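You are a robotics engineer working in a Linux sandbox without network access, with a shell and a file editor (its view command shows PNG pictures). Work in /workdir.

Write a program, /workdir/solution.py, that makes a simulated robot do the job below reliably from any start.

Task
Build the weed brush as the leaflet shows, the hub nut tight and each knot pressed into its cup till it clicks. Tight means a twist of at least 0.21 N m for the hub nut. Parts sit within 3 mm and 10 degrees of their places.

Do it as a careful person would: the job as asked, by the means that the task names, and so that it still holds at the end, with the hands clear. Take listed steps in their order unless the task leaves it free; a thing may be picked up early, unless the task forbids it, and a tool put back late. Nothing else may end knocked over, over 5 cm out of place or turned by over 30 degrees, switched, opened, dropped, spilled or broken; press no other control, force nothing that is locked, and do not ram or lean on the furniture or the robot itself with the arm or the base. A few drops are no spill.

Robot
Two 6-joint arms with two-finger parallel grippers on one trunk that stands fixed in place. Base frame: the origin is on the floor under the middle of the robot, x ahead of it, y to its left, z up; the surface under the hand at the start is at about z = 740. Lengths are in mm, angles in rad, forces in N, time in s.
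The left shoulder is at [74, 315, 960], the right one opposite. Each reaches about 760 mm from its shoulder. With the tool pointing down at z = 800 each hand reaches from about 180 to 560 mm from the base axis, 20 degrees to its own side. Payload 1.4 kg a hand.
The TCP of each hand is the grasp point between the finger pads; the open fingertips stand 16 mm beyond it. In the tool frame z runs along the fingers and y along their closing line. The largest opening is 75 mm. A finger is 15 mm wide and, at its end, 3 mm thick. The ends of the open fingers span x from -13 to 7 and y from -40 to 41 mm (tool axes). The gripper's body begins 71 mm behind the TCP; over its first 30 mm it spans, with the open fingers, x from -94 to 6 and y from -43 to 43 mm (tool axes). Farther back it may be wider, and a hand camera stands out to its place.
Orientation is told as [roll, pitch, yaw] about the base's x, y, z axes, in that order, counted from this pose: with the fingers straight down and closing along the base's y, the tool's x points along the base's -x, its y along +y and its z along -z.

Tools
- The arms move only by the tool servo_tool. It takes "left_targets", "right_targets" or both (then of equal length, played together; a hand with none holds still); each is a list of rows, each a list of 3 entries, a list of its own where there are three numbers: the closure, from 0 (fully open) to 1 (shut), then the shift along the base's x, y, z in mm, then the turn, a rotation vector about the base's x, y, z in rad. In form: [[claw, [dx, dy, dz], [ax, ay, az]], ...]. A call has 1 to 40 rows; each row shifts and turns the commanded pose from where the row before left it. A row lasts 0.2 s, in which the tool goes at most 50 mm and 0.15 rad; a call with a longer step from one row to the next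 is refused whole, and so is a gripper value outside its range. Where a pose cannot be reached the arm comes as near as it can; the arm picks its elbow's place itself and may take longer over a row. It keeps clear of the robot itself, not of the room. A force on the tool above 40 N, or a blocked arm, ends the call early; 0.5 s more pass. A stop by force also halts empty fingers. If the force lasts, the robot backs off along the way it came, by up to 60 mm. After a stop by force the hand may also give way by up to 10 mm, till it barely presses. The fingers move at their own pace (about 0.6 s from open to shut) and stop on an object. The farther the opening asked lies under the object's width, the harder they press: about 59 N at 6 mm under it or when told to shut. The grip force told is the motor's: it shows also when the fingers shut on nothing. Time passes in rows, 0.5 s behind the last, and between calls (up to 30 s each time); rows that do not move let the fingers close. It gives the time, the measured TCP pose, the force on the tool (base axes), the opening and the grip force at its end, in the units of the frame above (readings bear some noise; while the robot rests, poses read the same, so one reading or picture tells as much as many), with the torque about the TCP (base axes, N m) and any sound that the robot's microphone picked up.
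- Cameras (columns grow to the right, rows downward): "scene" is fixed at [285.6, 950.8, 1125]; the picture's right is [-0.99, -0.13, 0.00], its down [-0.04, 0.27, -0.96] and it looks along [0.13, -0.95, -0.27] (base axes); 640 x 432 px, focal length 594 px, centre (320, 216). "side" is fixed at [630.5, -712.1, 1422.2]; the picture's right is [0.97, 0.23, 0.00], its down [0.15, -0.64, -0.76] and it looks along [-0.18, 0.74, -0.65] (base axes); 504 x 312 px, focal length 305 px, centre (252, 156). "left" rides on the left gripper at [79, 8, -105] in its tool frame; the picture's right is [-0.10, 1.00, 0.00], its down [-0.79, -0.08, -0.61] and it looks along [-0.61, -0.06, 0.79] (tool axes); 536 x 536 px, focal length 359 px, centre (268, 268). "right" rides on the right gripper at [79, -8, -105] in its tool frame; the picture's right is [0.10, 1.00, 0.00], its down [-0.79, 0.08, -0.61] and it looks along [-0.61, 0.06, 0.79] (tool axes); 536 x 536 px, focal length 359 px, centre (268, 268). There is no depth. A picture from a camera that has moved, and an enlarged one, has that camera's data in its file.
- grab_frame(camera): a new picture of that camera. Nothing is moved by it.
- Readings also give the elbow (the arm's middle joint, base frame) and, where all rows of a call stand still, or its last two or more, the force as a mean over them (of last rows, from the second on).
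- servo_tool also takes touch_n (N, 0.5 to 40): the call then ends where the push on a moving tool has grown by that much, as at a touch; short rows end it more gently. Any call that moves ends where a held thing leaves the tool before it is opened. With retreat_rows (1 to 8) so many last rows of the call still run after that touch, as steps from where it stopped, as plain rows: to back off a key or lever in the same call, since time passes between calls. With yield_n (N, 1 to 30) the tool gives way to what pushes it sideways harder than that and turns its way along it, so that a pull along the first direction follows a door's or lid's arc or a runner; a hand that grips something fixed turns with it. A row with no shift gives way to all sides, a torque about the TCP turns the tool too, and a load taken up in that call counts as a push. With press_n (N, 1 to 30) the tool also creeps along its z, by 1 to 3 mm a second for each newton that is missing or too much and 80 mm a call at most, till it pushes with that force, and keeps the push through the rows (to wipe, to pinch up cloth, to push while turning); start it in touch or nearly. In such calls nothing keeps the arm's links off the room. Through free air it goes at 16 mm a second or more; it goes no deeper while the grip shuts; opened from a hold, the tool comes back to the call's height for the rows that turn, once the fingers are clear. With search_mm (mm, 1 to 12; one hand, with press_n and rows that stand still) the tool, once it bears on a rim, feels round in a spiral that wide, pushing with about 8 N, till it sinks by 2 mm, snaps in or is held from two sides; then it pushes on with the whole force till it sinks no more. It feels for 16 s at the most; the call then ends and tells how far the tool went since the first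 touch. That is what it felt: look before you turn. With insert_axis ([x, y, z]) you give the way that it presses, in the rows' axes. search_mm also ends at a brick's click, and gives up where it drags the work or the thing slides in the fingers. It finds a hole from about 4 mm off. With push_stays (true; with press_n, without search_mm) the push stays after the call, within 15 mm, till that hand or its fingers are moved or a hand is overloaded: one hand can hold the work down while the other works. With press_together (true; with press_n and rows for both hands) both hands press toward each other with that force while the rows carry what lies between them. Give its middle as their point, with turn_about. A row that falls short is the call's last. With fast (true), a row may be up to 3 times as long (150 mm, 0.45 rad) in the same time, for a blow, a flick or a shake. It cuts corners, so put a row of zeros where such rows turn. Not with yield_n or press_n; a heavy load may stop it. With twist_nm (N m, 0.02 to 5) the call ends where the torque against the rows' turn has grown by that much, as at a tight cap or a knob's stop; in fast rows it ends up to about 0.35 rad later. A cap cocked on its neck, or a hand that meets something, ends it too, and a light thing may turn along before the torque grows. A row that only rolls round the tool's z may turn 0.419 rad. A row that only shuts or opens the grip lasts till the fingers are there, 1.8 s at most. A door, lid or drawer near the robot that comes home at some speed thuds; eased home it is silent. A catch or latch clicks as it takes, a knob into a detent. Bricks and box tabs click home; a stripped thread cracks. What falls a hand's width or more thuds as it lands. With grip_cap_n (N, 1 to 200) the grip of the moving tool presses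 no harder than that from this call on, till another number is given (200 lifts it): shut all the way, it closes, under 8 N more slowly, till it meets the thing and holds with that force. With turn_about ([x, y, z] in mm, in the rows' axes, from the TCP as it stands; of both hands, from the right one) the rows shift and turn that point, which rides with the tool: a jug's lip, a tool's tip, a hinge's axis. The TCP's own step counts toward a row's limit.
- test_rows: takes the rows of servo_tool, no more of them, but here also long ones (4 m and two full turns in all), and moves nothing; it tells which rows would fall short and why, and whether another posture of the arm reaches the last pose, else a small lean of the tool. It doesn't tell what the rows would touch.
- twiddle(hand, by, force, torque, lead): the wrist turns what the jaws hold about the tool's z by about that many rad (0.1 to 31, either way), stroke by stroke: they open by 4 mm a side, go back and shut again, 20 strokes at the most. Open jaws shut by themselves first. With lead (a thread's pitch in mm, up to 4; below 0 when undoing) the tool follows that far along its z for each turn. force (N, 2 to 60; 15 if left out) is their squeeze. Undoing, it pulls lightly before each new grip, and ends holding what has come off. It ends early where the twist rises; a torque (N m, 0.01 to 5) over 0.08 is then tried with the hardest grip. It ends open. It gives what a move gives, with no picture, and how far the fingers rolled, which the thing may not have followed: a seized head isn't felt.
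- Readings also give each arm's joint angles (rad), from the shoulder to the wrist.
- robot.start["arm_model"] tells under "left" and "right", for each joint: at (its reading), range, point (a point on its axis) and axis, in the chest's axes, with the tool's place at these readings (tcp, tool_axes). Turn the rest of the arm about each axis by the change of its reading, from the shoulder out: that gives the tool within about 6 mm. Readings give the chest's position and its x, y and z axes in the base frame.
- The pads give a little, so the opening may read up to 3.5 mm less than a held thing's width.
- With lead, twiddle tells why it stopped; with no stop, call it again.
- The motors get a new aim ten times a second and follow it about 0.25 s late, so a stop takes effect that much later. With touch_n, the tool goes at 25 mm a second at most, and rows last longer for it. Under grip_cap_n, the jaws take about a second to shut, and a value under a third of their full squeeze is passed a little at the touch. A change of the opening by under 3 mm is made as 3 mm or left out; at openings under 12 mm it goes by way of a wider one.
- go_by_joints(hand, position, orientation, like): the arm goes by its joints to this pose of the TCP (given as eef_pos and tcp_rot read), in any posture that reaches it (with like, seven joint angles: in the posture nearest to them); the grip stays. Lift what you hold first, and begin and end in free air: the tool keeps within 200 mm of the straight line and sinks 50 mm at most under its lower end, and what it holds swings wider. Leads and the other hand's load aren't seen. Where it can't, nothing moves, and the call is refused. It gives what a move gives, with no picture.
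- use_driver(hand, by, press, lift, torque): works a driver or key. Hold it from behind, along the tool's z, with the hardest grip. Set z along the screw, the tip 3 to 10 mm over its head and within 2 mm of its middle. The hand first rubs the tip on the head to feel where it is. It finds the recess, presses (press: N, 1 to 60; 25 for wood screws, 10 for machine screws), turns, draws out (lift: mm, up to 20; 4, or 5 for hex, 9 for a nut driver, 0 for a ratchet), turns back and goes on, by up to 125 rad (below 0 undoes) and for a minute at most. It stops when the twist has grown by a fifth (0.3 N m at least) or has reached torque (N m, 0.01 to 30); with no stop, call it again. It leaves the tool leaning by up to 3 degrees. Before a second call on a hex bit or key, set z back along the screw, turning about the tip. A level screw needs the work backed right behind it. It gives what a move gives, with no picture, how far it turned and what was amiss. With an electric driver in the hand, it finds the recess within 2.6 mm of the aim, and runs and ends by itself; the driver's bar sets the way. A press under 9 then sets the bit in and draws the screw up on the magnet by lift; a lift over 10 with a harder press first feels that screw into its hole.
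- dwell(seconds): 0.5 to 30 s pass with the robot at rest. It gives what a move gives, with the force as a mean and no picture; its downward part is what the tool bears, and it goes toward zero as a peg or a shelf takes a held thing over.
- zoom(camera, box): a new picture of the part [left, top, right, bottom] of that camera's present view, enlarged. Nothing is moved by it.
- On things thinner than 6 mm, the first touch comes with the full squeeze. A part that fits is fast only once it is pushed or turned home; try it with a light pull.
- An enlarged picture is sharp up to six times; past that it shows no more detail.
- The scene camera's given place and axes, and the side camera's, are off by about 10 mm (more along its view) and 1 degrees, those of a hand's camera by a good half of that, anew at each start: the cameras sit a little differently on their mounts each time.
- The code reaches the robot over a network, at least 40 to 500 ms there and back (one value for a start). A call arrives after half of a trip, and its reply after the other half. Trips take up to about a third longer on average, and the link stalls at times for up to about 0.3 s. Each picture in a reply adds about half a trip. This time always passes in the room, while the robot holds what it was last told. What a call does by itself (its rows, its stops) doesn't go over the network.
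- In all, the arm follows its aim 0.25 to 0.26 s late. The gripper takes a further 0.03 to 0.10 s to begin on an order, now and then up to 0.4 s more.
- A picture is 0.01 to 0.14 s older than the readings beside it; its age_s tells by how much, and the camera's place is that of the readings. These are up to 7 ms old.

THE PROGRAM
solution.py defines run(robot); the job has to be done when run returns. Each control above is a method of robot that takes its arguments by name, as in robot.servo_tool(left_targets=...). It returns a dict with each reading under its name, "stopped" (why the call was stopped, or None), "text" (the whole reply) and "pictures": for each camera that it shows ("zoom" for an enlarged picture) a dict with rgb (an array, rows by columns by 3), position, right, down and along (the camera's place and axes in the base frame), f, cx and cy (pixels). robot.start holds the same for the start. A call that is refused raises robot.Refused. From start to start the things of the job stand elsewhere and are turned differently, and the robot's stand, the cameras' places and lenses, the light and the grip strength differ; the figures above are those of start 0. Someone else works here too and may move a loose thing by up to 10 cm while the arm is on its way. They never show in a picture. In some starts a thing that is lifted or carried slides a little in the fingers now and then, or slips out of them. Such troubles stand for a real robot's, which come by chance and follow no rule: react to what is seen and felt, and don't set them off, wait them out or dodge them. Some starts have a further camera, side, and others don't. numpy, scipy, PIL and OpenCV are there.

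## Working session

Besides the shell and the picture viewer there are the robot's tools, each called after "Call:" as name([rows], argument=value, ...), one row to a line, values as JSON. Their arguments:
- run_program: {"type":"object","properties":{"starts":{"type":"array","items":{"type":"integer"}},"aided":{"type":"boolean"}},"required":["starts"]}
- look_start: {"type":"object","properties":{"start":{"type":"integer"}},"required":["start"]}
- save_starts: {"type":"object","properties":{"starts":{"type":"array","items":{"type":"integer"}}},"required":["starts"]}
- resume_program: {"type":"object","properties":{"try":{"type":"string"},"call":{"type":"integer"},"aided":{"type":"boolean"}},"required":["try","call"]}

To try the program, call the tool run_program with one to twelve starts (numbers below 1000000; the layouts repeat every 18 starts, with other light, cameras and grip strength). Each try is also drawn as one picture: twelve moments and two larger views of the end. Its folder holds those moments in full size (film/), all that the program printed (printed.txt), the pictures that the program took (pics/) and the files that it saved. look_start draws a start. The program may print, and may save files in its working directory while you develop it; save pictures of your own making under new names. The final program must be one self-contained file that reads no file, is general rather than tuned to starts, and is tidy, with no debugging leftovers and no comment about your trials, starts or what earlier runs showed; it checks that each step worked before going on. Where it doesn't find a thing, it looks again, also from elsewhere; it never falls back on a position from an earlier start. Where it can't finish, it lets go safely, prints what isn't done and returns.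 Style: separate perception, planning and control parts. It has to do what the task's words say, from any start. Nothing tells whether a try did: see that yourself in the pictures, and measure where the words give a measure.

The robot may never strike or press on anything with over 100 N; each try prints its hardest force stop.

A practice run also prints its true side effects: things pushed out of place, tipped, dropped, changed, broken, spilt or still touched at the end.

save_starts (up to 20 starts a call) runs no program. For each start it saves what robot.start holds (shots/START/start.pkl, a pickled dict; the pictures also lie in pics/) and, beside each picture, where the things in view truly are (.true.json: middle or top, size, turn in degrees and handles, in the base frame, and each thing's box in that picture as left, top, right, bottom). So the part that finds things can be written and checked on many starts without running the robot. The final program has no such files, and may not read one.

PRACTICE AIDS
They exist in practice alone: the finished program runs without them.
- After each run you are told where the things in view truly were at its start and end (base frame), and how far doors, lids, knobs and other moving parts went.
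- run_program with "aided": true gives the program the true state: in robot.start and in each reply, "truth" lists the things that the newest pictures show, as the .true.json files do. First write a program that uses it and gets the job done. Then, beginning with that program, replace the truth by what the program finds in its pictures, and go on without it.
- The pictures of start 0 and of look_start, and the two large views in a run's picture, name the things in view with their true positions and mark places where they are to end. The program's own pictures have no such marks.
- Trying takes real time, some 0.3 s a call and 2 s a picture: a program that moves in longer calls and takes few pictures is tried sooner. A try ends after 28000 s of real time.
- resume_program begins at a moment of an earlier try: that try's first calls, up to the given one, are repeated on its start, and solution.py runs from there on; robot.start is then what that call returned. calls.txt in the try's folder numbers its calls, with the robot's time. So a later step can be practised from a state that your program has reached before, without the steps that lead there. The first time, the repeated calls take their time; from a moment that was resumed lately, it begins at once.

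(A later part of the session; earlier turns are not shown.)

```bash
cd /workdir && cat src/20_view.py src/70_scout.py
```

```text
# ======================================================================================
# Perception: pictures, calibration on the fingers and the disc, and the parts
# ======================================================================================

class View:
    """A hand camera's picture, placed in the base frame through the arm's model."""

    def __init__(self, picture, model, opening):
        self.rgb = picture["rgb"]
        self.focal = picture["f"]
        self.centre = np.array([picture["cx"], picture["cy"]]) - 0.5
        self.size = np.array(self.rgb.shape[1::-1])
        self.model, self.opening = model, opening
        self.angles = model.linkage.solve(told_camera(picture) @ inverse(model.told_mount))
        self.place()

    def place(self, camera=None):
        self.camera = self.model.true_tool(self.angles) @ self.model.mount if camera is None else camera
        self.tool = self.camera @ inverse(self.model.mount)
        self.eye = self.camera[:3, 3]

    def project(self, points, camera=None):
        camera = self.camera if camera is None else camera
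        local = (np.asarray(points, float) - camera[:3, 3]) @ camera[:3, :3]
        return local[..., :2] / np.maximum(local[..., 2:], 1.0) * self.focal + self.centre

    def rays(self, pixels):
        flat = (np.asarray(pixels, float) - self.centre) / self.focal
        return unit(np.concatenate([flat, np.ones(flat.shape[:-1] + (1,))], -1) @ self.camera[:3, :3].T)

    def scale_at(self, point):
        """Pixels per mm at a point."""
        return self.focal / max((point - self.eye) @ self.camera[:3, 2], 1.0)

    def inside(self, pixels, border=1):
        return ((pixels > border) & (pixels < self.size - 1 - border)).all(-1)

    def logs(self, blur=0.0):
        """Logarithms of the colours, in which light and shade are mere offsets."""
        image = np.log(self.rgb.astype(np.float32) + 15)
        return cv2.GaussianBlur(image, (0, 0), blur) if blur else image

    def cover(self, bodies):
        """Mask of the pixels that convex bodies, each given by its corners, cover."""
        mask = np.zeros(self.rgb.shape[:2], np.uint8)
        for corners in bodies:
            if ((corners - self.eye) @ self.camera[:3, 2]).min() > 5:
                outline = cv2.convexHull(np.clip(self.project(corners), -3e4, 3e4).astype(np.int32))
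                cv2.fillConvexPoly(mask, outline, 1)
        return mask

    def own_hand(self, margin=1.0):
        """Mask of the pixels that this camera's own gripper covers."""
        return self.cover(gripper_bodies(self.tool, self.opening, margin))


def gripper_bodies(tool, opening, margin):
    """A gripper's body and fingers, each by its corners."""
    bodies = [np.array([[x, y, z] for x in (-96, 8) for y in (-50, 50) for z in (-66, -100)], float)]
    for sign, piece in itertools.product((1, -1), FINGER_PIECES):
        grown = piece + margin * np.sign(piece - piece.mean(0))
        bodies.append((grown + [0, opening / 2, 0]) * [1, sign, 1])
    return [carry(tool, body) for body in bodies]


def sample(image, pixels):
    """An image's values at sub-pixel places of any array shape."""
    flat = np.asarray(pixels, np.float32).reshape(-1, 2)
    count = len(flat)
    flat = np.resize(flat, (-(-count // 1024), 1024, 2)) if count > 1024 else flat[None]
    values = cv2.remap(image, flat[..., 0], flat[..., 1], cv2.INTER_LINEAR, borderMode=cv2.BORDER_REPLICATE)
    return values.reshape((-1,) + image.shape[2:])[:count].reshape(np.shape(pixels)[:-1] + image.shape[2:])


def level_grid(centre, half, step):
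    """Points of a level square: rows go along y, columns along x."""
    ticks = np.arange(-half, half + step / 2, step)
    x, y = np.meshgrid(ticks, ticks)
    return np.stack([x, y, 0 * x], -1) + centre


def peaks(score, spacing, floor):
    """(row, column) of the local maxima over a floor, the best first."""
    found = np.argwhere((score == ndimage.maximum_filter(score, spacing)) & (score > floor))
    return found[np.argsort(-score[tuple(found.T)])]


def parabola_peak(values, index):
    """Sub-sample place of the maximum at an inner index of a 1-D array."""
    before, at, after = values[index - 1:index + 2]
    return index + 0.5 * (before - after) / min(before - 2 * at + after, -1e-9)


# ---- the camera's mount, from the fingers' outline -----------------------------------

# A finger in the tool frame, with y counted from its pad.
FINGER_PIECES = [
    np.array([[6, 0, 16], [6, 3, 16], [-5, 0, 16], [-5, 3, 16],
              [6, 1, -14], [6, 8.5, -14], [-28, 0.5, -14], [-28, 8, -14]], float),
    np.array([[6, 1, -14], [6, 8.5, -14], [-28, 0.5, -14], [-28, 8, -14],
              [6, 3, -48], [6, 23, -48], [-56, 1, -48], [-56, 16, -48]], float),
    np.array([[6, 3, -48], [6, 23, -48], [-56, 1, -48], [-56, 16, -48],
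              [6, 3, -70], [6, 24, -70], [-94, 1, -70], [-94, 24, -70]], float)]
FINGER_OUTLINE = np.array([[6, 21, -45.4], [6, 7.9, -13.9], [5.8, 2.6, 14.6], [5.2, 0.3, 15.9],
                           [-4.7, 0, 15.1], [-42, 1.2, -31]])
FINGER_SAMPLES = (14, 12, 4, 6, 14)
GRIP_POINT = np.array([5.5, 0.0, 15.5])


def finger_outline(opening):
    """Points on the fingers' outline as the camera sees it, and the outline's direction there."""
    points, directions = [], []
    for sign in (1, -1):
        corners = (FINGER_OUTLINE + [0, opening / 2, 0]) * [1, sign, 1]
        for first, second, count in zip(corners, corners[1:], FINGER_SAMPLES):
            points += list(first + np.linspace(0.12, 0.88, count)[:, None] * (second - first))
            directions += [unit(second - first)] * count
    return np.array(points), np.array(directions)


def normals_at(view, points, directions, camera=None):
    """Pixels of points on curves, and the curves' normals in the picture."""
    pixels = view.project(points, camera)
    along = unit(view.project(points + 0.1 * directions, camera) - pixels)
    return pixels, np.stack([along[..., 1], -along[..., 0]], -1)


def steady_edges(views):
    """Strength of the edges that stay put in pictures from several places."""
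    strengths = []
    for view in views:
        image = view.logs(0.8)
        strengths.append(np.sqrt((cv2.Sobel(image, -1, 1, 0) ** 2 + cv2.Sobel(image, -1, 0, 1) ** 2).sum(2)))
    return np.median(strengths, axis=0)


def fit_mount(views):
    """The camera's pose on the gripper, from pictures that show the open fingers."""
    view, told = views[0], views[0].model.told_mount
    edges = steady_edges(views)
    points, directions = finger_outline(view.opening)
    soft = cv2.GaussianBlur(np.minimum(edges, 0.8), (0, 0), 1.5) - cv2.GaussianBlur(np.minimum(edges, 0.8), (0, 0), 6)
    sideways = np.arange(-13, 13.1, 0.5)
    shifts = np.array(list(itertools.product(sideways, sideways, np.arange(-26, 27, 2.0)))) @ told[:3, :3].T
    few = points[::2]
    scores = np.concatenate([sample(soft, view.project(few - part[:, None], told)).mean(1)
                             for part in np.array_split(shifts, 20)])
    step = np.r_[np.zeros(3), shifts[scores.argmax()]]
    for reach in (4, 3, 2, 2):
        pixels, normals = normals_at(view, points, directions, nudged(told, step, GRIP_POINT))
        ticks = np.linspace(-reach, reach, 8 * reach + 1)
        profile = sample(edges, pixels[:, None] + ticks[:, None] * normals[:, None])
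        weights = (profile / profile.max(1, keepdims=True)) ** 6
        seen = pixels + normals * (weights @ ticks / weights.sum(1))[:, None]

        def misfit(x):
            apart = ((view.project(points, nudged(told, x, GRIP_POINT)) - seen) * normals).sum(1)
            return np.r_[apart * view.inside(seen), x[:3] / (0.6 * DEG)]

        step = least_squares(misfit, step, loss="soft_l1", f_scale=0.5, x_scale=[0.01] * 3 + [1] * 3).x
    return nudged(told, step, GRIP_POINT)


# ---- the disc ------------------------------------------------------------------------

# Bands (inner radius, outer radius, weight) of the filters for a cup's rim and a rack's hole.
CUP_BANDS = [(9.0, 12.0, 1.0), (4.8, 7.2, -0.6), (13.3, 15.3, -0.4)]
HOLE_BANDS = [(8.3, 11.5, 1.0), (4.0, 7.0, -1.0)]


def ring_response(image, visible, step, bands=CUP_BANDS):
    """A ring filter over the visible pixels of a level picture, and how much of the ring is visible."""
    radius = np.linalg.norm(level_grid(np.zeros(3), 16, step), axis=-1)
    response, share = 0, 1
    for low, high, weight in bands:
        mask = ((radius > low) & (radius < high)).astype(np.float32)
        count = cv2.filter2D(visible, -1, mask, borderType=cv2.BORDER_CONSTANT)
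        response = response + weight * cv2.filter2D(image * visible, -1, mask) / np.maximum(count, 1)
        share = np.minimum(share, count / mask.sum())
    return response, share


def clean_hole(image, visible, step):
    """Level picture of how well an evenly dark spot of a hole's size stands in evenly light wood."""
    mean = [ring_response(image, visible, step, [(low, high, 1.0)])[0] for low, high, _ in HOLE_BANDS]
    square = ring_response(image ** 2, visible, step, [HOLE_BANDS[0]])[0]
    return mean[0] - mean[1] - 3 * np.sqrt(np.maximum(square - mean[0] ** 2, 0))


def is_orange(logs):
    return (logs[..., 0] - logs[..., 1] > 0.25) & (logs[..., 0] - logs[..., 2] > 0.4)


def fit_camera(view, points, pixels, sway=(5 * DEG, 50.0)):
    """The camera pose that brings points onto pixels, held near the present one by (rad, mm)."""
    pivot = view.tool[:3, 3]
    noise = 0.25 * np.array([view.scale_at(point) for point in points])[:, None]

    def misfit(x):
        apart = (view.project(points, nudged(view.camera, x, pivot)) - pixels) / noise
        apart = apart / (1 + (apart ** 2).sum(1, keepdims=True) / 4) ** 0.35
        return np.r_[apart.ravel(), x[:3] / sway[0], x[3:] / np.asarray(sway[1])]

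    step = least_squares(misfit, np.zeros(6), x_scale=[0.005] * 3 + [1] * 3).x
    return nudged(view.camera, step, pivot)


def match_cup_pattern(spots):
    """Pairs spots (complex numbers) with the cups; gives (cups, spots), or None."""
    cups = CUPS[:, 0] + 1j * CUPS[:, 1]
    best, guess = 0, None
    for i, j in itertools.permutations(range(len(spots)), 2):
        if not 38 < abs(spots[j] - spots[i]) < 78:
            continue
        for a, b in ((0, 1), (6, 7), (7, 8)):
            factor = (spots[j] - spots[i]) / (cups[b] - cups[a])
            middle = spots[i] - factor * cups[a]
            placed = middle + abs(factor) * np.exp(1j * wrap(np.angle(factor), np.pi / 3)) * cups
            score = np.exp(-(abs(placed[:, None] - spots).min(1) / 9) ** 2).sum()
            if score > best:
                best, guess = score, placed
    if guess is None:
        return None
    for tolerance in (12, 10, 8, 4):
        apart = abs(guess[:, None] - spots)
        paired = np.flatnonzero(apart.min(1) < tolerance)
        if len(paired) < 7:
            return None
        partners = apart.argmin(1)[paired]
        warp = cv2.findHomography(CUPS[paired, :2], np.c_[spots.real, spots.imag][partners], cv2.RANSAC, 4)[0]
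        if warp is None:
            return None
        guess = cv2.perspectiveTransform(CUPS[None, :, :2], warp)[0] @ [1, 1j]
    return (paired, partners) if len(paired) >= 10 else None


def find_disc(view, middle, half=260):
    """The disc's pose (at the cups' rims) as it appears near a place, and a camera pose to go with it."""
    grid = level_grid([middle[0], middle[1], BOARD_Z + CUP_TOP], half, 1.0)
    pixels = view.project(grid)
    image = sample(view.logs(), pixels)
    visible = (view.inside(pixels) & (sample(view.own_hand(3), pixels) == 0)).astype(np.float32)
    response, share = ring_response(image[..., 1], visible, 1.0)
    orange = cv2.blur(is_orange(image).astype(np.float32), (25, 25))
    found = peaks(response * (share > 0.9) * (orange > 0.25), 25, 0.08)[:28]
    places = grid[tuple(found.T)]
    match = match_cup_pattern(places[:, 0] + 1j * places[:, 1]) if len(found) >= 10 else None
    if match is None:
        return None
    cups, seen = CUPS[match[0]], places[match[1]]
    model, actual = cups[:, :2] @ [1, 1j], seen[:, :2] @ [1, 1j]
    heading = np.angle(np.vdot(model - model.mean(), actual - actual.mean()))
    disc = pose(about(2, heading), seen.mean(0) - about(2, heading) @ cups.mean(0))
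    return disc, fit_camera(view, carry(disc, cups), view.project(seen))


def hole_maps(view, board, reach):
    """For each rack hole, how well one shows at each shift within reach of its expected place."""
    green, hidden = view.logs(0.5)[..., 1], view.own_hand(2)
    maps = []
    for hole in carry(board, HOLES):
        spots = view.project(level_grid(hole, reach + 16, 1.0))
        visible = (view.inside(spots) & (sample(hidden, spots) == 0)).astype(np.float32)
        seen = cv2.erode(visible, np.ones((23, 23))) * (unit(view.eye - hole)[2] > 0.3)
        maps.append((np.clip(clean_hole(sample(green, spots), visible, 1.0), 0, 0.5) * seen)[16:-16, 16:-16])
    return np.array(maps)


def face_board(views, disc):
    """The board's pose: the disc's, turned by the sixth of a turn that puts the racks in their places."""
    boards = [disc @ pose(about(2, sixth * np.pi / 3), np.zeros(3)) for sixth in range(6)]
    return max(boards, key=lambda board: sum(hole_maps(view, board, 3).max((1, 2)).sum() for view in views))


def align_with_racks(view, board, reach=26):
    """Shifts a view's camera so that the racks' holes come roughly into their places."""
    total = cv2.GaussianBlur(cv2.dilate(hole_maps(view, board, reach).transpose(1, 2, 0), np.ones((3, 3))).sum(2), (0, 0), 1.5)
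    row, column = np.unravel_index(total.argmax(), total.shape)
    if total.max() > 0.5:
        view.place(shifted(view.camera, [reach - column, reach - row, 0]))


def sight_marks(view, places, hidden, reach, marks):
    """Indices and pixels of the cups and holes that show within reach of their expected places."""
    step = 0.4
    green = view.logs(0.5)[..., 1]
    span = int(reach / step)
    indices, pixels = [], []
    for index in marks:
        centre = places[index]
        if unit(view.eye - centre)[2] < 0.3 or not view.inside(view.project(centre), -10):
            continue
        grid = level_grid(centre, 16 + span * step, step)
        spots = view.project(grid)
        visible = (view.inside(spots) & (sample(hidden, spots) == 0)).astype(np.float32)
        if visible.mean() < 0.4:
            continue
        is_cup, image = index < len(CUPS), sample(green, spots)
        response, share = ring_response(image, visible, step, CUP_BANDS if is_cup else HOLE_BANDS)
        middle = len(grid) // 2
        window = np.s_[middle - span:middle + span + 1, middle - span:middle + span + 1]
        response = response[window]
        row, column = np.unravel_index(response.argmax(), response.shape)
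        if not (0 < min(row, column) and max(row, column) < 2 * span):
            continue
        clear = response.max() if is_cup else clean_hole(image, visible, step)[window][row, column]
        if clear > 0.1 and share[window][row, column] > (0.7 if is_cup else 0.95):
            shift = np.array([parabola_peak(response[row], column), parabola_peak(response[:, column], row), span])
            indices.append(index)
            pixels.append(view.project(centre + (shift - span) * step))
    return np.array(indices, int), np.array(pixels).reshape(-1, 2)


@dataclass
class Sighting:
    """Marks seen in one view, with the weights that allow for the arm model's own scatter."""
    view: View
    marks: np.ndarray
    pixels: np.ndarray
    weights: np.ndarray


def sight_board(view, board, reach=3.0, marks=range(len(MARKS)), least=4):
    """Sets a view's camera pose right by the board's marks; gives the Sighting, or None."""
    hidden, places = view.own_hand(2), carry(board, MARKS)
    for search in (reach, 2.5):
        found, pixels = sight_marks(view, places, hidden, search, marks)
        if len(found) < least:
            return None
        points = places[found]
        view.place(fit_camera(view, points, pixels, sway=(2 * DEG, 20.0)))
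    scales = np.array([view.scale_at(point) for point in points])
    good = np.linalg.norm(view.project(points) - pixels, axis=1) < 0.5 + 0.6 * scales
    if good.sum() < max(least, 0.6 * len(found)):
        return None
    points, base = points[good], view.project(points[good])
    scatter = np.diag([0.15 * DEG] * 3 + [0.5] * 3)
    effects = np.array([(view.project(points, nudged(view.camera, step, view.tool[:3, 3])) - base).ravel()
                        for step in scatter])
    covariance = effects.T @ effects + np.diag(np.repeat(0.2 + 0.15 * scales[good], 2) ** 2)
    return Sighting(view, found[good], pixels[good], np.linalg.inv(np.linalg.cholesky(covariance)))


def place_by_disc(view, disc):
    """Sets a view's camera pose right by the disc alone; tells whether that shows well enough."""
    view.place()
    found = find_disc(view, disc[:3, 3], half=220)
    if found:
        view.place(disc @ inverse(found[0]) @ found[1])
    return bool(found and sight_board(view, disc, marks=range(len(CUPS))))


def calibrate(models, finger_mounts, sightings, board):
    """Fits both arms' models and the board's pose to all sightings; gives the board's pose."""
    spread = np.r_[np.array([1.0, 1.5, 1.0, 3.0, 2.5, 2.5]) * DEG, np.array([0.01, 0.5, 0.5, 1.0, 0.7, 0.01]) * DEG,
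                   [0.3 * DEG] * 3, [0.3] * 3, [2.0] * 3, [0.4 * DEG, 1.5 * DEG]]
    home = np.array([0, 20, 90, 70, 0, 0]) * DEG
    board_spread = np.array([100.0, 100.0, 10 * DEG])
    middle, heading = np.r_[board[:2, 3], BOARD_Z + CUP_TOP], np.arctan2(board[1, 0], board[0, 0])

    def adopt(x):
        for hand, values in zip(HANDS, x[3:].reshape(2, -1) * spread):
            model = models[hand]
            model.offset, model.sag = values[:6], values[6:12]
            model.mount = nudged(finger_mounts[hand], values[12:18], GRIP_POINT)
            model.stand = nudged(np.eye(4), np.r_[values[21:], np.zeros(4)], model.linkage.base)
            astray = model.stand @ model.linkage.forward(home + model.offset) - model.linkage.forward(home)
            model.shift = values[18:21] - astray[:3, 3]
        change = x[:3] * board_spread
        return pose(about(2, heading + change[2]), middle + [change[0], change[1], 0])

    def misfit(x):
        marks = carry(adopt(x), MARKS)
        parts = [x]
        for hand, model in models.items():
            own = [sighting for sighting in sightings if sighting.view.model.hand == hand]
            cameras = model.true_tool(np.array([sighting.view.angles for sighting in own])) @ model.mount
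            for sighting, camera in zip(own, cameras):
                apart = sighting.weights @ (sighting.view.project(marks[sighting.marks], camera) - sighting.pixels).ravel()
                parts.append(apart / (1 + apart @ apart / (4 * len(apart))) ** 0.3)
        return np.concatenate(parts)

    return adopt(least_squares(misfit, np.zeros(3 + 2 * len(spread)), max_nfev=25).x)


# ======================================================================================
# The job, first half: getting to know the arms and the bench
# ======================================================================================

class Scout:
    """Moves the hands about the bench and keeps the list of what lies on it."""

    def __init__(self, robot):
        self.rig = Rig(robot)
        self.hands = self.rig.hands
        self.models = {name: hand.model for name, hand in self.hands.items()}
        self.bench = None
        self.surveys = 0

    def partner(self, hand):
        return self.hands[other_hand(hand.name)]

    def move(self, hand, goal, rest=0):
        """Takes a hand to a pose on a way that is clear of the bench and of the other arm."""
        path = plan_route(self.bench, hand.model, hand.angles, goal, hand.balls, self.partner(hand).limb)
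        if path is None:
            raise Trouble(f"the {hand.name} hand finds no clear way")
        hand.follow(path, rest=rest)

    def send_home(self, hand):
        home = rest_pose(hand.model)
        if hand.off(home) > 30:
            self.move(hand, home)

    def reach(self, hand, goal, rest=0):
        """Takes a hand to a pose after the other has made room."""
        self.send_home(self.partner(hand))
        self.move(hand, goal, rest)

    # ---- calibration

    def seek_disc(self, hand):
        """Looks along the bench, from high up, until the disc shows."""
        for x, y in itertools.product((480, 400, 580), (0, 150, -150)):
            spot = np.array([x, y, BOARD_Z])
            poses = [aimed_pose(hand.model, spot, 430, lean * DEG) for lean in range(5, 50, 5)]
            reachable = [tool for tool in poses if hand.model.slack(tool) > 5 * DEG]
            if reachable:
                hand.swing(reachable[0], rest=2)
                view = hand.look()
                found = find_disc(view, spot)
                if found:
                    return view, found[0]
        raise Trouble("the disc is not to be seen")

    def prepare(self):
        """Learns from the disc, the racks and the fingers where the hands truly are, then finds the parts."""
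        self.rig.servo({name: hand.rows(hand.swing_path(rest_pose(hand.model))) for name, hand in self.hands.items()})
        views, mounts = [], {}
        for name, hand in self.hands.items():
            view, disc = self.seek_disc(hand)
            own = [view]
            for tool in calibration_poses(hand.model, disc[:3, 3]):
                hand.swing(tool, rest=2)
                own.append(hand.look())
            hand.swing(shifted(hand.tool, 50 * UP), rest_pose(hand.model))
            hand.model.mount = mounts[name] = fit_mount(own)
            views += own
        views = [view for view in views if place_by_disc(view, disc)]
        for name in HANDS:
            if sum(view.model.hand == name for view in views) < 4:
                raise Trouble(f"the {name} camera does not show the disc well enough")
        board = face_board(views[::2], disc)
        sightings = list(filter(None, (sight_board(view, board) for view in views)))
        board = calibrate(self.models, mounts, sightings, board)
        views = self.sweep(board)
        for view in views:
            align_with_racks(view, board)
            sightings += filter(None, [sight_board(view, board, reach=5)])
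        self.bench = Bench(calibrate(self.models, mounts, sightings, board))
        for view in views:
            view.place()
        review(self.bench, views, level_spots(self.bench, 3.0))

    # ---- looking for parts

    def sweep(self, board):
        """Overlapping pictures of the whole board, each time from other places."""
        offset, distance, roll = [((0, 0), 280, 0), ((35, 45), 265, 35), ((-25, -40), 265, -35)][self.surveys % 3]
        self.surveys += 1
        views = []
        for name, hand in self.hands.items():
            for spot in survey_spots(name, board, offset):
                tool = viewing_pose(hand.model, spot, distance, roll * DEG)
                if tool is not None:
                    hand.swing(tool, rest=3)
                    views.append(hand.look_closely(spot, 125))
            hand.swing(rest_pose(hand.model))
        return views

    def survey(self):
        for hand in self.hands.values():
            hand.set_opening(FULL_OPENING)
            self.send_home(hand)
        review(self.bench, self.sweep(self.bench.board), level_spots(self.bench, 3.0))

    def look_about(self, point):
        """Brings the list up to date round a point where a part went missing."""
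        hand = self.hands["left" if point[1] > 0 else "right"]
        hand.set_opening(FULL_OPENING)
        views = []
        for shift, roll in (([30, 45], 30), ([30, -45], -30), ([-55, 0], 0)):
            spot = np.r_[point[:2] + shift, BOARD_Z]
            tool = viewing_pose(hand.model, spot, 280, roll * DEG)
            if tool is not None:
                self.reach(hand, tool, rest=3)
                views.append(hand.look_closely(spot, 125))
        review(self.bench, views, spots_near(self.bench, point, 135))

    def check_disc(self, hand):
        """Looks at the disc from above and notes how it now lies."""
        middle = self.bench.disc[:3, 3]
        for roll in (0, 40, -40):
            tool = viewing_pose(hand.model, middle, 260, roll * DEG)
            if tool is not None:
                self.reach(hand, tool, rest=4)
                motion = disc_motion(hand.look_closely(middle, 125), self.bench, [], 20)
                if motion is not None:
                    self.bench.move_disc(motion)
                    return
        raise Trouble("the disc's cups are not to be seen")

    def loose(self, shape, colour=""):
        """The listed parts of a kind that are yet to be fitted; knots of unknown colour come in where others lack."""
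        parts = [part for part in self.bench.listed(shape) if not part.fitted]
        return [part for part in parts if part.colour == colour] or [part for part in parts if not part.colour]

    def find(self, shape, colour=""):
        """The loose parts of a kind; looks anew if none is listed."""
        if not self.loose(shape, colour):
            self.survey()
        if not self.loose(shape, colour):
            raise Trouble(f"no loose {colour} {shape} is to be seen")
        return self.loose(shape, colour)
```

```bash
cd /workdir && cat src/30_parts.py
```

```text
# ---- the parts: what a picture shows, and how well a part's pose explains it ----------

EDGE, STREAK, GRAIN, STEEL, BRASS = range(5)
FULL_CUE = (0.45, 0.6, 1.0, 0.5, 1.0)
CUE_STEPS = np.float32(8000)


class Cues:
    """What each pixel of a view tells: sharp edges, the bristles' grain and streaks, and the metals' colours."""

    def __init__(self, view, near):
        self.view, self.scale = view, max(view.scale_at(near), 2.0)
        self.visible = (view.own_hand(1.5) == 0).astype(np.float32)
        logs = self.logs()
        red, green, blue = np.moveaxis(logs, -1, 0)
        light = logs.mean(-1)
        relief = self.shaped(light, cv2.MORPH_CLOSE, 3.2) - self.shaped(light, cv2.MORPH_OPEN, 3.2)
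        noise = min(np.percentile(relief[self.visible > 0], 30), 0.03)
        relief = self.shaped(self.shaped(relief, cv2.MORPH_CLOSE, 1.5), cv2.MORPH_OPEN, 3.5)
        grain = np.clip((relief - 2 * noise) / (0.09 + 2 * noise), 0, 1)
        glare = self.shaped(self.shaped(np.clip((view.rgb.min(-1) - 236.0) / 12, 0, 1).astype(np.float32),
                                        cv2.MORPH_CLOSE, 1.5), cv2.MORPH_OPEN, 6.0)
        grain = np.maximum(grain, 0.9 * glare)
        tones = np.stack([light, 2 * (blue - red), 2 * (green - (red + blue) / 2)], -1)
        dx, dy = (cv2.Sobel(tones, -1, *order) * (self.scale / 8) for order in ((1, 0), (0, 1)))
        power, cosine, sine = dx ** 2 + dy ** 2 + 1e-9, dx ** 2 - dy ** 2, 2 * dx * dy
        sharp = self.shaped(np.sqrt(power.sum(-1)), cv2.MORPH_TOPHAT, 3.0)
        edge = sharp / (sharp + 0.08 + 3 * noise) * (1 - self.shaped(grain, cv2.MORPH_ERODE, 3.0)) / power.sum(-1)
        streak = grain / (power[..., 0] + 0.001 * (1.01 - glare))
        steel = np.tanh((blue - red - cv2.GaussianBlur(blue - red, (0, 0), 9 * self.scale)) / 0.2)
        brass = np.clip((green - blue - 0.6 * (red - green) - 0.3) / 0.3, -1, 1)
        oriented = [cosine.sum(-1) * edge, sine.sum(-1) * edge, cosine[..., 0] * streak, sine[..., 0] * streak]
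        self.layers = [(np.stack(layers, -1) * CUE_STEPS).astype(np.int16) for layers in (oriented, [grain, steel, brass])]
        self.blurred = {}

    def logs(self):
        return self.view.logs(max(0.22 * self.scale, 0.55))

    def shaped(self, image, operation, size):
        """A morphological operation with a disc so many mm wide."""
        disc = cv2.getStructuringElement(cv2.MORPH_ELLIPSE, (int(size * self.scale) | 1,) * 2)
        return cv2.morphologyEx(image, operation, disc)

    def at(self, pixels, blur):
        """The layers at pixels, blurred by so many mm, and whether the pixels show the scene."""
        step = max(int(blur * self.scale / 1.4), 1)
        if blur not in self.blurred:
            self.blurred[blur] = [cv2.GaussianBlur(image, (0, 0), blur * self.scale)[::step, ::step].copy()
                                  for image in self.layers]
        return *(sample(image, pixels / step) / CUE_STEPS for image in self.blurred[blur]), self.shows(pixels)

    def shows(self, pixels):
        return sample(self.visible, pixels) * self.view.inside(pixels)

    def colours_at(self, points):
        pixels = self.view.project(points)
        return sample(self.logs(), pixels)[self.shows(pixels) > 0.5] if len(points) else points

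    def behind(self, bodies):
        """These cues without what some bodies, each given by its corners, cover."""
        rest = copy.copy(self)
        rest.visible = self.visible * (self.view.cover(bodies) == 0)
        return rest

    def of(self, part, parts):
        """These cues without what stands between the camera and a part."""
        away = np.linalg.norm(part.middle - self.view.eye)
        return self.behind([other.surface(61) for other in parts if other is not part
                            and np.linalg.norm(other.at(0.8 * other.length) - self.view.eye) < away - 25])


class Probes:
    """Points on and round a part where a picture must show a certain cue.

    They are given in axes that turn with the viewer: across the part, toward the viewer and along the part.
    """

    def __init__(self, widest, contrast=1.0):
        self.widest, self.contrast = widest, contrast
        self.rows = []

    def add(self, cue, weight, level, points, tangents, normals, other=None, flat=False):
        """A group of probes that share a weight; they count where the cue passes a level."""
        points = np.reshape(points, (-1, 3))
        for row in zip(points, *(np.broadcast_to(part, points.shape) for part in
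                                 (tangents, normals, normals if other is None else other))):
            self.rows.append(np.r_[np.concatenate(row), cue, weight / len(points), level, flat])
        table = np.array(self.rows, np.float32)
        self.points, self.tangents, self.normals, self.other = np.split(table[:, :12], 4, axis=1)
        self.cue, self.weight, self.level, self.flat = table[:, 12:].T
        self.ideal = np.where(self.weight > 0, np.array(FULL_CUE)[self.cue.astype(int)], self.level - 0.2)

    def rim(self, weight, height, radius, cap, count=14):
        outward, tangents = ring(np.arange(count) * 360 / count + 5)
        self.add(EDGE, weight, 0.05, radius * outward + height * UP, tangents, outward, cap * UP if cap else None)

    def flanks(self, cue, weight, level, heights, radii):
        points = [[sign * radius, 0, height] for sign in (1, -1) for height, radius in np.broadcast(heights, radii)]
        self.add(cue, weight, level, points, UP, np.zeros(3))

    def face(self, cue, weight, level, height, radii, cap):
        points = np.concatenate([radius * ring(np.arange(0, 360, 45) + 7 * radius)[0] for radius in radii])
        self.add(cue, weight, level, points + height * UP, [1, 0, 0], cap * UP, flat=True)

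    def seen(self, cosine):
        """Each probe's weight for viewers at angles to the part's axis, given by their cosines."""
        sine = np.sqrt(np.maximum(1 - cosine ** 2, 1e-6))
        toward = np.stack([0 * sine, sine, cosine], -1)
        facing = np.maximum(toward @ self.normals.T, toward @ self.other.T)
        length = np.sqrt(np.maximum(1 - (toward @ self.tangents.T) ** 2, 0))
        share = np.where(self.flat > 0, np.maximum(facing, 0), length * np.clip(1 + 8 * facing, 0, 1))
        height, radius = self.widest
        travel = (height - self.points[:, 2]) * (sine / np.maximum(cosine, 0.01))[:, None]
        behind = np.hypot(self.points[:, 0], self.points[:, 1] + travel) - radius
        return self.weight * share * np.where(self.points[:, 2] < height - 2, np.clip(1 + behind / 2, 0, 1), 1)


def ring(degrees):
    """Outward and tangential directions round the z axis."""
    cosine, sine = np.cos(np.multiply(degrees, DEG)), np.sin(np.multiply(degrees, DEG))
    return np.c_[cosine, sine, 0 * sine], np.c_[-sine, cosine, 0 * sine]


def knot_probes():
    probes = Probes((61, 13))
    outline = ([24, 61], [7, 13])
    grid = np.array(list(itertools.product(np.linspace(26.5, 57.5, 7), np.linspace(25, 155, 6))))
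    outward = ring(grid[:, 1])[0]
    points = (np.interp(grid[:, :1], *outline) - 0.5) * outward + grid[:, :1] * UP
    for cue, weight, level in ((STREAK, 4.0, 0.25), (GRAIN, 4.0, 0.6)):
        probes.add(cue, weight, level, points, unit(UP + 0.16 * outward), unit(outward - 0.16 * UP), flat=True)
    probes.face(GRAIN, 6.0, 0.6, 59.5, (4, 8, 11.5), 1)
    around = np.linspace(30, 58, 5)
    probes.flanks(GRAIN, -1.5, 0.2, around, np.interp(around, *outline) + 3)
    outward, tangents = ring(np.arange(0, 360, 22.5) + 11)
    probes.add(GRAIN, -3.0, 0.25, 16 * outward + 62.5 * UP, tangents, -np.sign(outward[:, 1:2]) * UP)
    heights = np.linspace(2, 22, 6)
    probes.flanks(EDGE, 2.5, 0.15, heights, 7)
    probes.flanks(STEEL, 1.5, 0.1, heights, 5.8)
    probes.flanks(STEEL, -1.5, -0.1, heights, 8.2)
    probes.rim(2.5, 0.2, 6.8, -1)
    probes.rim(1.5, 24, 7, 0)
    grid = np.array(list(itertools.product(np.linspace(1.5, 22, 5), (70, 110))))
    outward, tangents = ring(grid[:, 1])
    for cue, weight, level in ((GRAIN, -1.5, 0.1), (STEEL, 0.8, 0.15)):
        probes.add(cue, weight, level, 7 * outward + grid[:, :1] * UP, tangents, outward, flat=True)
    return probes


def hub_probes():
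    probes = Probes((15, 22), 1.9)
    probes.rim(6.0, 15, 21.8, 1, 28)
    probes.rim(3.0, 0, 22, -1, 20)
    probes.flanks(EDGE, 1.0, 0.05, (4, 8, 12), 22)
    outward, tangents = ring(np.arange(0, 360, 15) + 4)
    probes.add(EDGE, 4.0, 0.05, 9.6 * outward + 15 * UP, tangents, UP)
    probes.face(GRAIN, -2.0, 0.15, 15, (14, 18.5), 1)
    probes.face(BRASS, -0.5, -0.8, 15, (16,), 1)
    return probes


def nut_probes():
    probes = Probes((21, 15), 1.7)
    probes.rim(5.0, 21, 14.8, 1, 24)
    probes.rim(2.0, 0, 15, -1, 20)
    probes.rim(1.0, 9, 15, 0, 16)
    probes.flanks(EDGE, 1.5, 0.05, (11, 15, 19), 15)
    outward, tangents = ring(np.arange(0, 360, 30))
    for height, cap in ((21, 1), (0, -1)):
        probes.add(EDGE, 3.0, 0.05, 4 * outward + height * UP, tangents, cap * UP)
        probes.face(BRASS, 1.0, 0.0, height, (8, 12), cap)
    grid = np.array(list(itertools.product((12, 18), (40, 70, 110, 140))))
    outward, tangents = ring(grid[:, 1])
    probes.add(BRASS, 1.5, 0.0, 15 * outward + grid[:, :1] * UP, tangents, outward, flat=True)
    return probes


PROBES = {"knot": knot_probes(), "hub": hub_probes(), "nut": nut_probes()}


def evidence(shape, feet, axes, cues, blur, buried=0.0):
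    """For poses of a part: the sum of what speaks for each in some pictures, and the most that could have.

    The part is hidden from its foot up to the height buried.
    """
    probes = PROBES[shape]
    total, most = np.zeros(len(feet)), np.zeros(len(feet))
    middles = feet + axes * OUTLINES[shape][-1, 0] / 2
    exposed = probes.points[:, 2] >= np.broadcast_to(buried, len(feet))[:, None]
    for cue in cues:
        view = cue.view
        rows = np.flatnonzero(view.inside(view.project(middles), -20 * cue.scale))
        if not len(rows):
            continue
        toward, axis = unit(view.eye - middles[rows]), axes[rows]
        sideways = unit(np.cross(toward, axis))
        frame = (np.stack([sideways, np.cross(axis, sideways), axis], 1) @ view.camera[:3, :3]).astype(np.float32)
        points = probes.points @ frame + ((feet[rows] - view.eye) @ view.camera[:3, :3]).astype(np.float32)[:, None]
        tangents = probes.tangents @ frame
        flat = points[..., :2] / np.maximum(points[..., 2:], 1)
        x, y = np.moveaxis(tangents[..., :2] - flat * tangents[..., 2:], -1, 0)
        oriented, plain, shown = cue.at(flat * view.focal + view.centre.astype(np.float32), blur)
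        square = x ** 2 + y ** 2 + 1e-9
        cosine, sine = (y ** 2 - x ** 2) / square, -2 * x * y / square
        values = np.select([probes.cue == EDGE, probes.cue == STREAK, probes.cue == GRAIN, probes.cue == STEEL],
                           [(oriented[..., 0] * cosine + oriented[..., 1] * sine) * (1 + blur),
                            oriented[..., 2] * cosine + oriented[..., 3] * sine, plain[..., 0], plain[..., 1]],
                           plain[..., 2])
        sharpness = np.clip((view.focal / points[:, :1, 2] - 1.1) / 0.7, 0.05, 1)
        weights = probes.seen((toward * axis).sum(1)) * shown * exposed[rows] * sharpness
        total[rows] += (weights * (values - probes.level)).sum(1)
        most[rows] += probes.contrast * weights @ (probes.ideal - probes.level)
    return total, most


def in_socket(bench, feet, axes):
    """Whether knots stand in a rack's hole or a cup."""
    apart = np.linalg.norm(feet[:, None, :2] - bench.marks[:, :2], axis=2).min(1)
    return (apart < 5) & (axes[:, 2] > 0.95)


def settled(bench, shape, feet, axes):
    """The poses of plain rest near given ones: standing on an end, or lying on what carries both halves."""
    length = OUTLINES[shape][-1, 0]
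    middles = feet + axes * length / 2
    stations = np.linspace(-length / 2, length / 2, 10)
    flat = unit(axes * [1, 1, 0])
    lowest = bench.level(middles + stations[:, None, None] * flat).T + np.interp(stations + length / 2, *OUTLINES[shape].T)
    first, second = np.array(list(itertools.product(range(5), range(5, 10)))).T
    slopes = (lowest[:, second] - lowest[:, first]) / (stations[second] - stations[first])
    heights = lowest[:, first] - slopes * stations[first]
    slope = np.clip(np.take_along_axis(slopes, heights.argmax(1)[:, None], 1), -0.6, 0.6)
    standing = abs(axes[:, 2:]) > 0.7
    axes = np.where(standing, np.sign(axes[:, 2:]) * UP, unit(flat + slope * UP))
    ground = bench.level(middles + 0.7 * OUTLINES[shape][0, 1] * ring(np.arange(0, 360, 60))[0][:, None]).max(0)
    if shape == "knot":
        ground = np.where(in_socket(bench, middles, axes) & (ground > BOARD_Z + 11), BOARD_Z, ground)
    middles[:, 2] = np.where(standing[:, 0], ground + length / 2, heights.max(1))
    return middles - axes * length / 2, axes


def restless(bench, shape, feet, axes):
    """A penalty for poses in which a part would float or lie inside the bench."""
    heights = np.linspace(0, OUTLINES[shape][-1, 0], 6)[:, None, None]
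    down = axes * axes[:, 2:] - UP
    down /= np.maximum(np.linalg.norm(down, axis=1, keepdims=True), 0.2)
    gap = bench.support(feet + heights * axes + np.interp(heights, *OUTLINES[shape].T) * down).min(0)
    if shape == "knot":
        perched = (axes[:, 2] > 0.7) & (feet[:, 2] > BOARD_Z + 6)
        gap = np.where(in_socket(bench, feet, axes), np.minimum(feet[:, 2] - BOARD_Z, 0), gap + 3 * perched)
    return np.minimum(0.05 * np.minimum(gap + 0.5, 0) ** 2, 3) + 0.8 * (1 - np.exp(-(np.maximum(gap - 0.5, 0) / 4) ** 2))


def climb(score, part, spread, rest=None, rounds=7, count=90):
    """A part's pose of the highest score near its present one, by sampling ever closer.

    spread is the first width in (mm, rad); rest turns any poses into those that are allowed.
    """
    random = np.random.default_rng(0)
    basis = np.array(across(part.axis))
    mean, root = np.zeros(5), np.diag([spread[0]] * 3 + [spread[1]] * 2)

    def poses(x):
        axes = unit(part.axis + x[:, 3:] @ basis)
        feet = part.middle - axes * part.length / 2 + x[:, :3]
        return rest(feet, axes) if rest else (feet, axes)

    for _ in range(rounds):
        steps = random.standard_normal((count // 2, 5)) @ root.T
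        trials = mean + np.r_[steps, -steps]
        best = trials[np.argsort(-score(*poses(trials)))[:count // 7]]
        root = np.linalg.cholesky(0.75 * (best - mean).T @ (best - mean) / len(best) + 0.15 * root @ root.T)
        mean = best.mean(0)
    feet, axes = poses(mean[None])
    return replace(part, foot=feet[0], axis=axes[0])


def showing(cues, point, border=-15):
    return [cue for cue in cues if cue.view.inside(cue.view.project(point), border * cue.scale)]


def resting_evidence(bench, shape, feet, axes, cues, blur):
    buried = (RACK_THICKNESS + 1) * in_socket(bench, feet, axes) if shape == "knot" else 0.0
    return evidence(shape, feet, axes, cues, blur, buried)


def resting_score(bench, shape, cues, blur):
    def score(feet, axes):
        total, most = resting_evidence(bench, shape, feet, axes, cues, blur)
        return total / np.sqrt(0.1 * most + 0.5) - restless(bench, shape, feet, axes)
    return score


def quality(bench, part, cues):
    """How clearly pictures show a resting part at its pose, from 0 to about 1."""
    total, most = resting_evidence(bench, part.shape, part.foot[None], part.axis[None], cues, 0.5)
    return total[0] / (most[0] + 0.5)


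def refined(bench, part, cues, freely=False):
    """A part's pose, fitted to pictures from a first guess: one of plain rest, or freely any."""
    cues = showing(cues, part.middle, -35)
    rest = None if freely else functools.partial(settled, bench, part.shape)
    for blur, spread in ((1.5, (2.0, 0.1)), (0.5, (0.8, 0.04))):
        part = climb(resting_score(bench, part.shape, cues, blur), part, spread, rest, 7 if freely else 4)
    return part


def level_spots(bench, step):
    """Points on the board and on the table round it."""
    x, y = np.meshgrid(np.arange(-236, 146, step), np.arange(-470, 471, step))
    spots = carry(bench.board, np.c_[x.ravel(), y.ravel(), np.zeros(x.size)])
    spots[:, 2] = bench.level(spots)
    return spots[(bench.surroundings(spots) > -12) & (np.linalg.norm(spots - bench.disc[:3, 3], axis=1) > 25)]


def spots_near(bench, point, radius):
    spots = level_spots(bench, 3.0)
    return spots[np.linalg.norm(spots[:, :2] - point[:2], axis=1) < radius]


def pooled(points, cues, layer, blur):
    """A plain layer's mean at points, over the views that show them."""
    total, count = np.zeros(len(points)), np.zeros(len(points))
    for cue in cues:
        _, plain, shown = cue.at(cue.view.project(points), blur)
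        total += plain[:, layer] * shown
        count += shown
    return total / (count + 0.05)


def trial_poses(bench, shape, cues, spots):
    """Poses of plain rest at spots that are worth a closer look."""
    if shape != "knot":
        if shape == "nut":
            spots = spots[pooled(spots + 18 * UP, cues, 2, 2.0) > -0.5]
        return spots, np.tile(UP, (len(spots), 1))
    holes = bench.marks[len(CUPS):] - RACK_THICKNESS * UP
    holes = holes[cdist(holes[:, :2], spots[:, :2]).min(1) < 5]
    standing = np.r_[holes, spots[pooled(spots + 56 * UP, cues, 0, 3.0) > 0.6]]
    heads = spots[::2][(pooled(spots[::2] + 10 * UP, cues, 0, 3.0) > 0.6) & (bench.others(spots[::2] + 10 * UP) > 0)]
    headings = ring(np.arange(0, 360, 15))[0]
    feet = np.r_[standing, (heads[:, None] - 45 * headings).reshape(-1, 3)]
    return feet, np.r_[np.tile(UP, (len(standing), 1)), np.tile(headings, (len(heads), 1))]


def overlap(first, second):
    """How deep two parts lie in each other."""
    return -min(a.distance(np.r_[b.surface(4.0, 16), b.at(np.linspace(0, b.length, 8))]).min()
                for a, b in ((first, second), (second, first)))


def find_parts(bench, shape, cues, spots, tries):
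    """Rival poses of parts of a shape that pictures show at spots, and that the bench doesn't list."""
    feet, axes = trial_poses(bench, shape, cues, spots)
    if not len(feet):
        return []
    score = resting_score(bench, shape, cues, 1.5)
    chunks = [settled(bench, shape, feet[rows], axes[rows]) for rows in np.array_split(range(len(feet)), len(feet) // 1000 + 1)]
    feet, axes = map(np.concatenate, zip(*chunks))
    scores = np.concatenate([score(*chunk) for chunk in chunks])
    middles = feet + axes * OUTLINES[shape][-1, 0] / 2
    scores[bench.others(middles) < 0] = 0
    found = []
    while scores.max() > 0.3 and len(found) < tries:
        best = scores.argmax()
        part = refined(bench, Part(shape, feet[best], axes[best]), cues)
        part.clearness = quality(bench, part, cues)
        found.append(part)
        scores[(np.linalg.norm(middles - middles[best], axis=1) < 14) & (axes @ axes[best] > 0.8)] = 0
        if part.clearness > 0.55:
            scores[part.distance(middles) < 3] = 0
    return [part for part in found if part.clearness > 0.28]


# Redness and lightness of the bristles against the wood, as logarithms.
TONES = {"white": (-0.2, -0.02), "brown": (0.3, -0.73), "black": (-0.33, -1.15)}


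def note_colour(bench, knot, cues):
    """Adds what pictures show of a knot's colour to what was seen of it before."""
    bristles = knot.at(np.linspace(52 if knot.axis[2] > 0.7 else 38, 58, 5))[:, None] + 4 * ring(np.arange(0, 360, 60))[0]
    wood = knot.middle + np.concatenate([radius * ring(np.arange(0, 360, 10))[0] for radius in (28, 40, 55, 75)])
    wood[:, 2] = bench.level(wood)
    wood = wood[(wood[:, 2] >= BOARD_Z) & (np.linalg.norm(wood - bench.disc[:3, 3], axis=1) > DISC_RADIUS + 8)]
    for cue in cues:
        own, reference = cue.colours_at(bristles.reshape(-1, 3)), cue.colours_at(wood)
        if len(own) > 25 and len(reference) > 15:
            red, green, blue = np.median(own, 0) - np.median(reference, 0)
            knot.tones += ((red - blue, (red + green + blue) / 3),)
    if knot.tones:
        tone = np.median(knot.tones, 0)
        knot.colour = min(TONES, key=lambda colour: np.linalg.norm((tone - TONES[colour]) / (0.14, 0.2)))


def hexagon_corner(hub, cues):
    """The direction of a corner of the hub's six-sided hole."""
    plane = np.array(across(hub.axis))
    angles = np.arange(0, 60, 0.5)
    outward, tangents = (directions[:, :2] @ plane for directions in ring(np.add.outer(angles, np.arange(30, 360, 60)).ravel()))
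    sides = hub.at(hub.length) + outward * np.linspace(7, 10.5, 15)[:, None, None] + tangents * np.linspace(-3.2, 3.2, 7)[:, None, None, None]
    total = np.zeros(len(angles))
    for cue in cues:
        light = cue.logs().mean(-1)
        inside, outside = (cue.view.project(sides + step * outward) for step in (-0.3, 0.3))
        change = (sample(light, outside) - sample(light, inside)) * cue.shows(outside)
        total += np.sqrt(abs(change.mean(0)).max(0)).reshape(len(angles), 6).sum(1)
    return ring([angles[ndimage.gaussian_filter1d(total, 4, mode="wrap").argmax()]])[0][0, :2] @ plane


def refit(bench, part, cues):
    """Fits a resting part anew: its pose, in which plain rest goes before any other, and its colour or its hexagon."""
    fit = refined(bench, part, cues)
    clearness = quality(bench, fit, cues)
    if clearness < 0.55:
        free = max((refined(bench, guess, cues, freely=True) for guess in (part, fit)), key=lambda pose: quality(bench, pose, cues))
        if 0.83 * quality(bench, free, cues) - 0.05 > clearness:
            fit, clearness = free, 0.9 * quality(bench, free, cues)
    part.foot, part.axis, part.clearness = fit.foot, fit.axis, clearness
    if part.shape == "knot":
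        note_colour(bench, part, cues)
    if part.shape == "hub":
        part.corner = hexagon_corner(part, showing(cues, part.middle))


def review_patch(bench, views, spots, shapes):
    """Checks the listed parts at some spots, and gives the rival poses of further ones."""
    cues = []
    for view in views:
        shown = spots[view.inside(view.project(spots), 10)]
        if len(shown) > 0.02 * len(spots):
            cues.append(Cues(view, shown.mean(0) + 10 * UP))
    for part in [part for part in bench.parts if not part.fitted and cdist([part.middle[:2]], spots[:, :2]).min() < 4]:
        clear = [cue.of(part, bench.parts) for cue in showing(cues, part.middle, 5)]
        if resting_evidence(bench, part.shape, part.foot[None], part.axis[None], clear, 0.5)[1][0] > 2.2:
            refit(bench, part, clear)
            if part.clearness < 0.33:
                bench.parts.remove(part)
    found = [part for shape in shapes for part in find_parts(bench, shape, cues, spots, 28 if shape == "knot" else 5)]
    found = without_rivals(found, bench.parts)
    for part in found:
        refit(bench, part, [cue.of(part, bench.parts + found) for cue in showing(cues, part.middle, -35)])
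    return found


def without_rivals(parts, listed):
    """The clearest of some parts that lie neither in each other nor in listed ones."""
    kept = []
    for part in sorted(parts, key=lambda part: -part.clearness):
        if all(overlap(part, other) < 5.5 for other in kept + listed if np.linalg.norm(part.middle - other.middle) < 70):
            kept.append(part)
    return kept


def review(bench, views, spots):
    """Brings the bench's list of loose parts up to date with what pictures show of some spots."""
    shapes = [shape for shape in COUNTS if shape == "knot" or not bench.listed(shape)]
    patches = np.array_split(spots, len(spots) // 5000 + 1)
    found = [part for patch in patches for part in review_patch(bench, views, patch, shapes)]
    for part in without_rivals(found, bench.parts):
        missing = COUNTS[part.shape] - len(bench.listed(part.shape))
        if part.clearness > 0.3 if missing > 0 else part.shape == "knot" and part.clearness > 0.5:
            bench.parts.append(part)


# ---- what a hand holds, and where it is to go -----------------------------------------

def seen_in_hand(guess, pivot, cue):
    """A held part's pose from a picture, and how clearly it shows there.

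    One picture hardly tells depth, so the part slides along its axis only if it shows badly otherwise.
    """
    def score(blur, hold):
        def at(feet, axes):
            shift = feet + pivot * axes - guess.at(pivot)
            astray = np.log1p((shift ** 2).sum(1) / 1.5 ** 2) + np.log1p(((axes - guess.axis) ** 2).sum(1) / (3 * DEG) ** 2)
            return evidence(guess.shape, feet, axes, [cue], blur)[0] - 0.12 * astray - hold * (shift @ guess.axis) ** 2
        return at

    fits = []
    for hold, handicap, stages in ((0.5, 0.0, [(1.5, (2.0, 0.04))]), (0.0, 0.1, [(3.0, (6.0, 0.2)), (1.5, (2.0, 0.06))])):
        fit = guess
        for blur, spread in stages + [(0.5, (0.8, 0.02)), (0.3, (0.4, 0.01))]:
            fit = climb(score(blur, hold), fit, spread)
        total, most = evidence(fit.shape, fit.foot[None], fit.axis[None], [cue], 0.5)
        fits.append((fit, total[0] / (most[0] + 0.5) - handicap))
        if fits[-1][1] > 0.55:
            break
    return max(fits, key=lambda entry: entry[1])


def disc_motion(view, bench, hiding, reach):
    """The motion that takes the disc from where the bench lists it to where a picture shows its cups, or None."""
    hidden = view.own_hand(2) | view.cover([part.surface(61) for part in bench.parts + hiding])
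    places, middle = bench.marks, bench.disc[:3, 3]
    found, pixels = sight_marks(view, places, hidden, reach, range(len(CUPS)))
    if not len(found):
        return None
    rays = view.rays(pixels)
    seen = view.eye + rays * (middle[2] - view.eye[2]) / rays[:, 2:]
    noise = 0.2 + 0.6 / np.array([[view.scale_at(point)] for point in seen])

    def motion(x):
        return nudged(np.eye(4), np.array([0, 0, x[2] / 100, x[0], x[1], 0]), middle)

    def misfit(x):
        return np.r_[((carry(motion(x), places[found]) - seen) / noise)[:, :2].ravel(), x / (0.4 * reach)]

    return motion(least_squares(misfit, np.zeros(3), loss="soft_l1").x)
```

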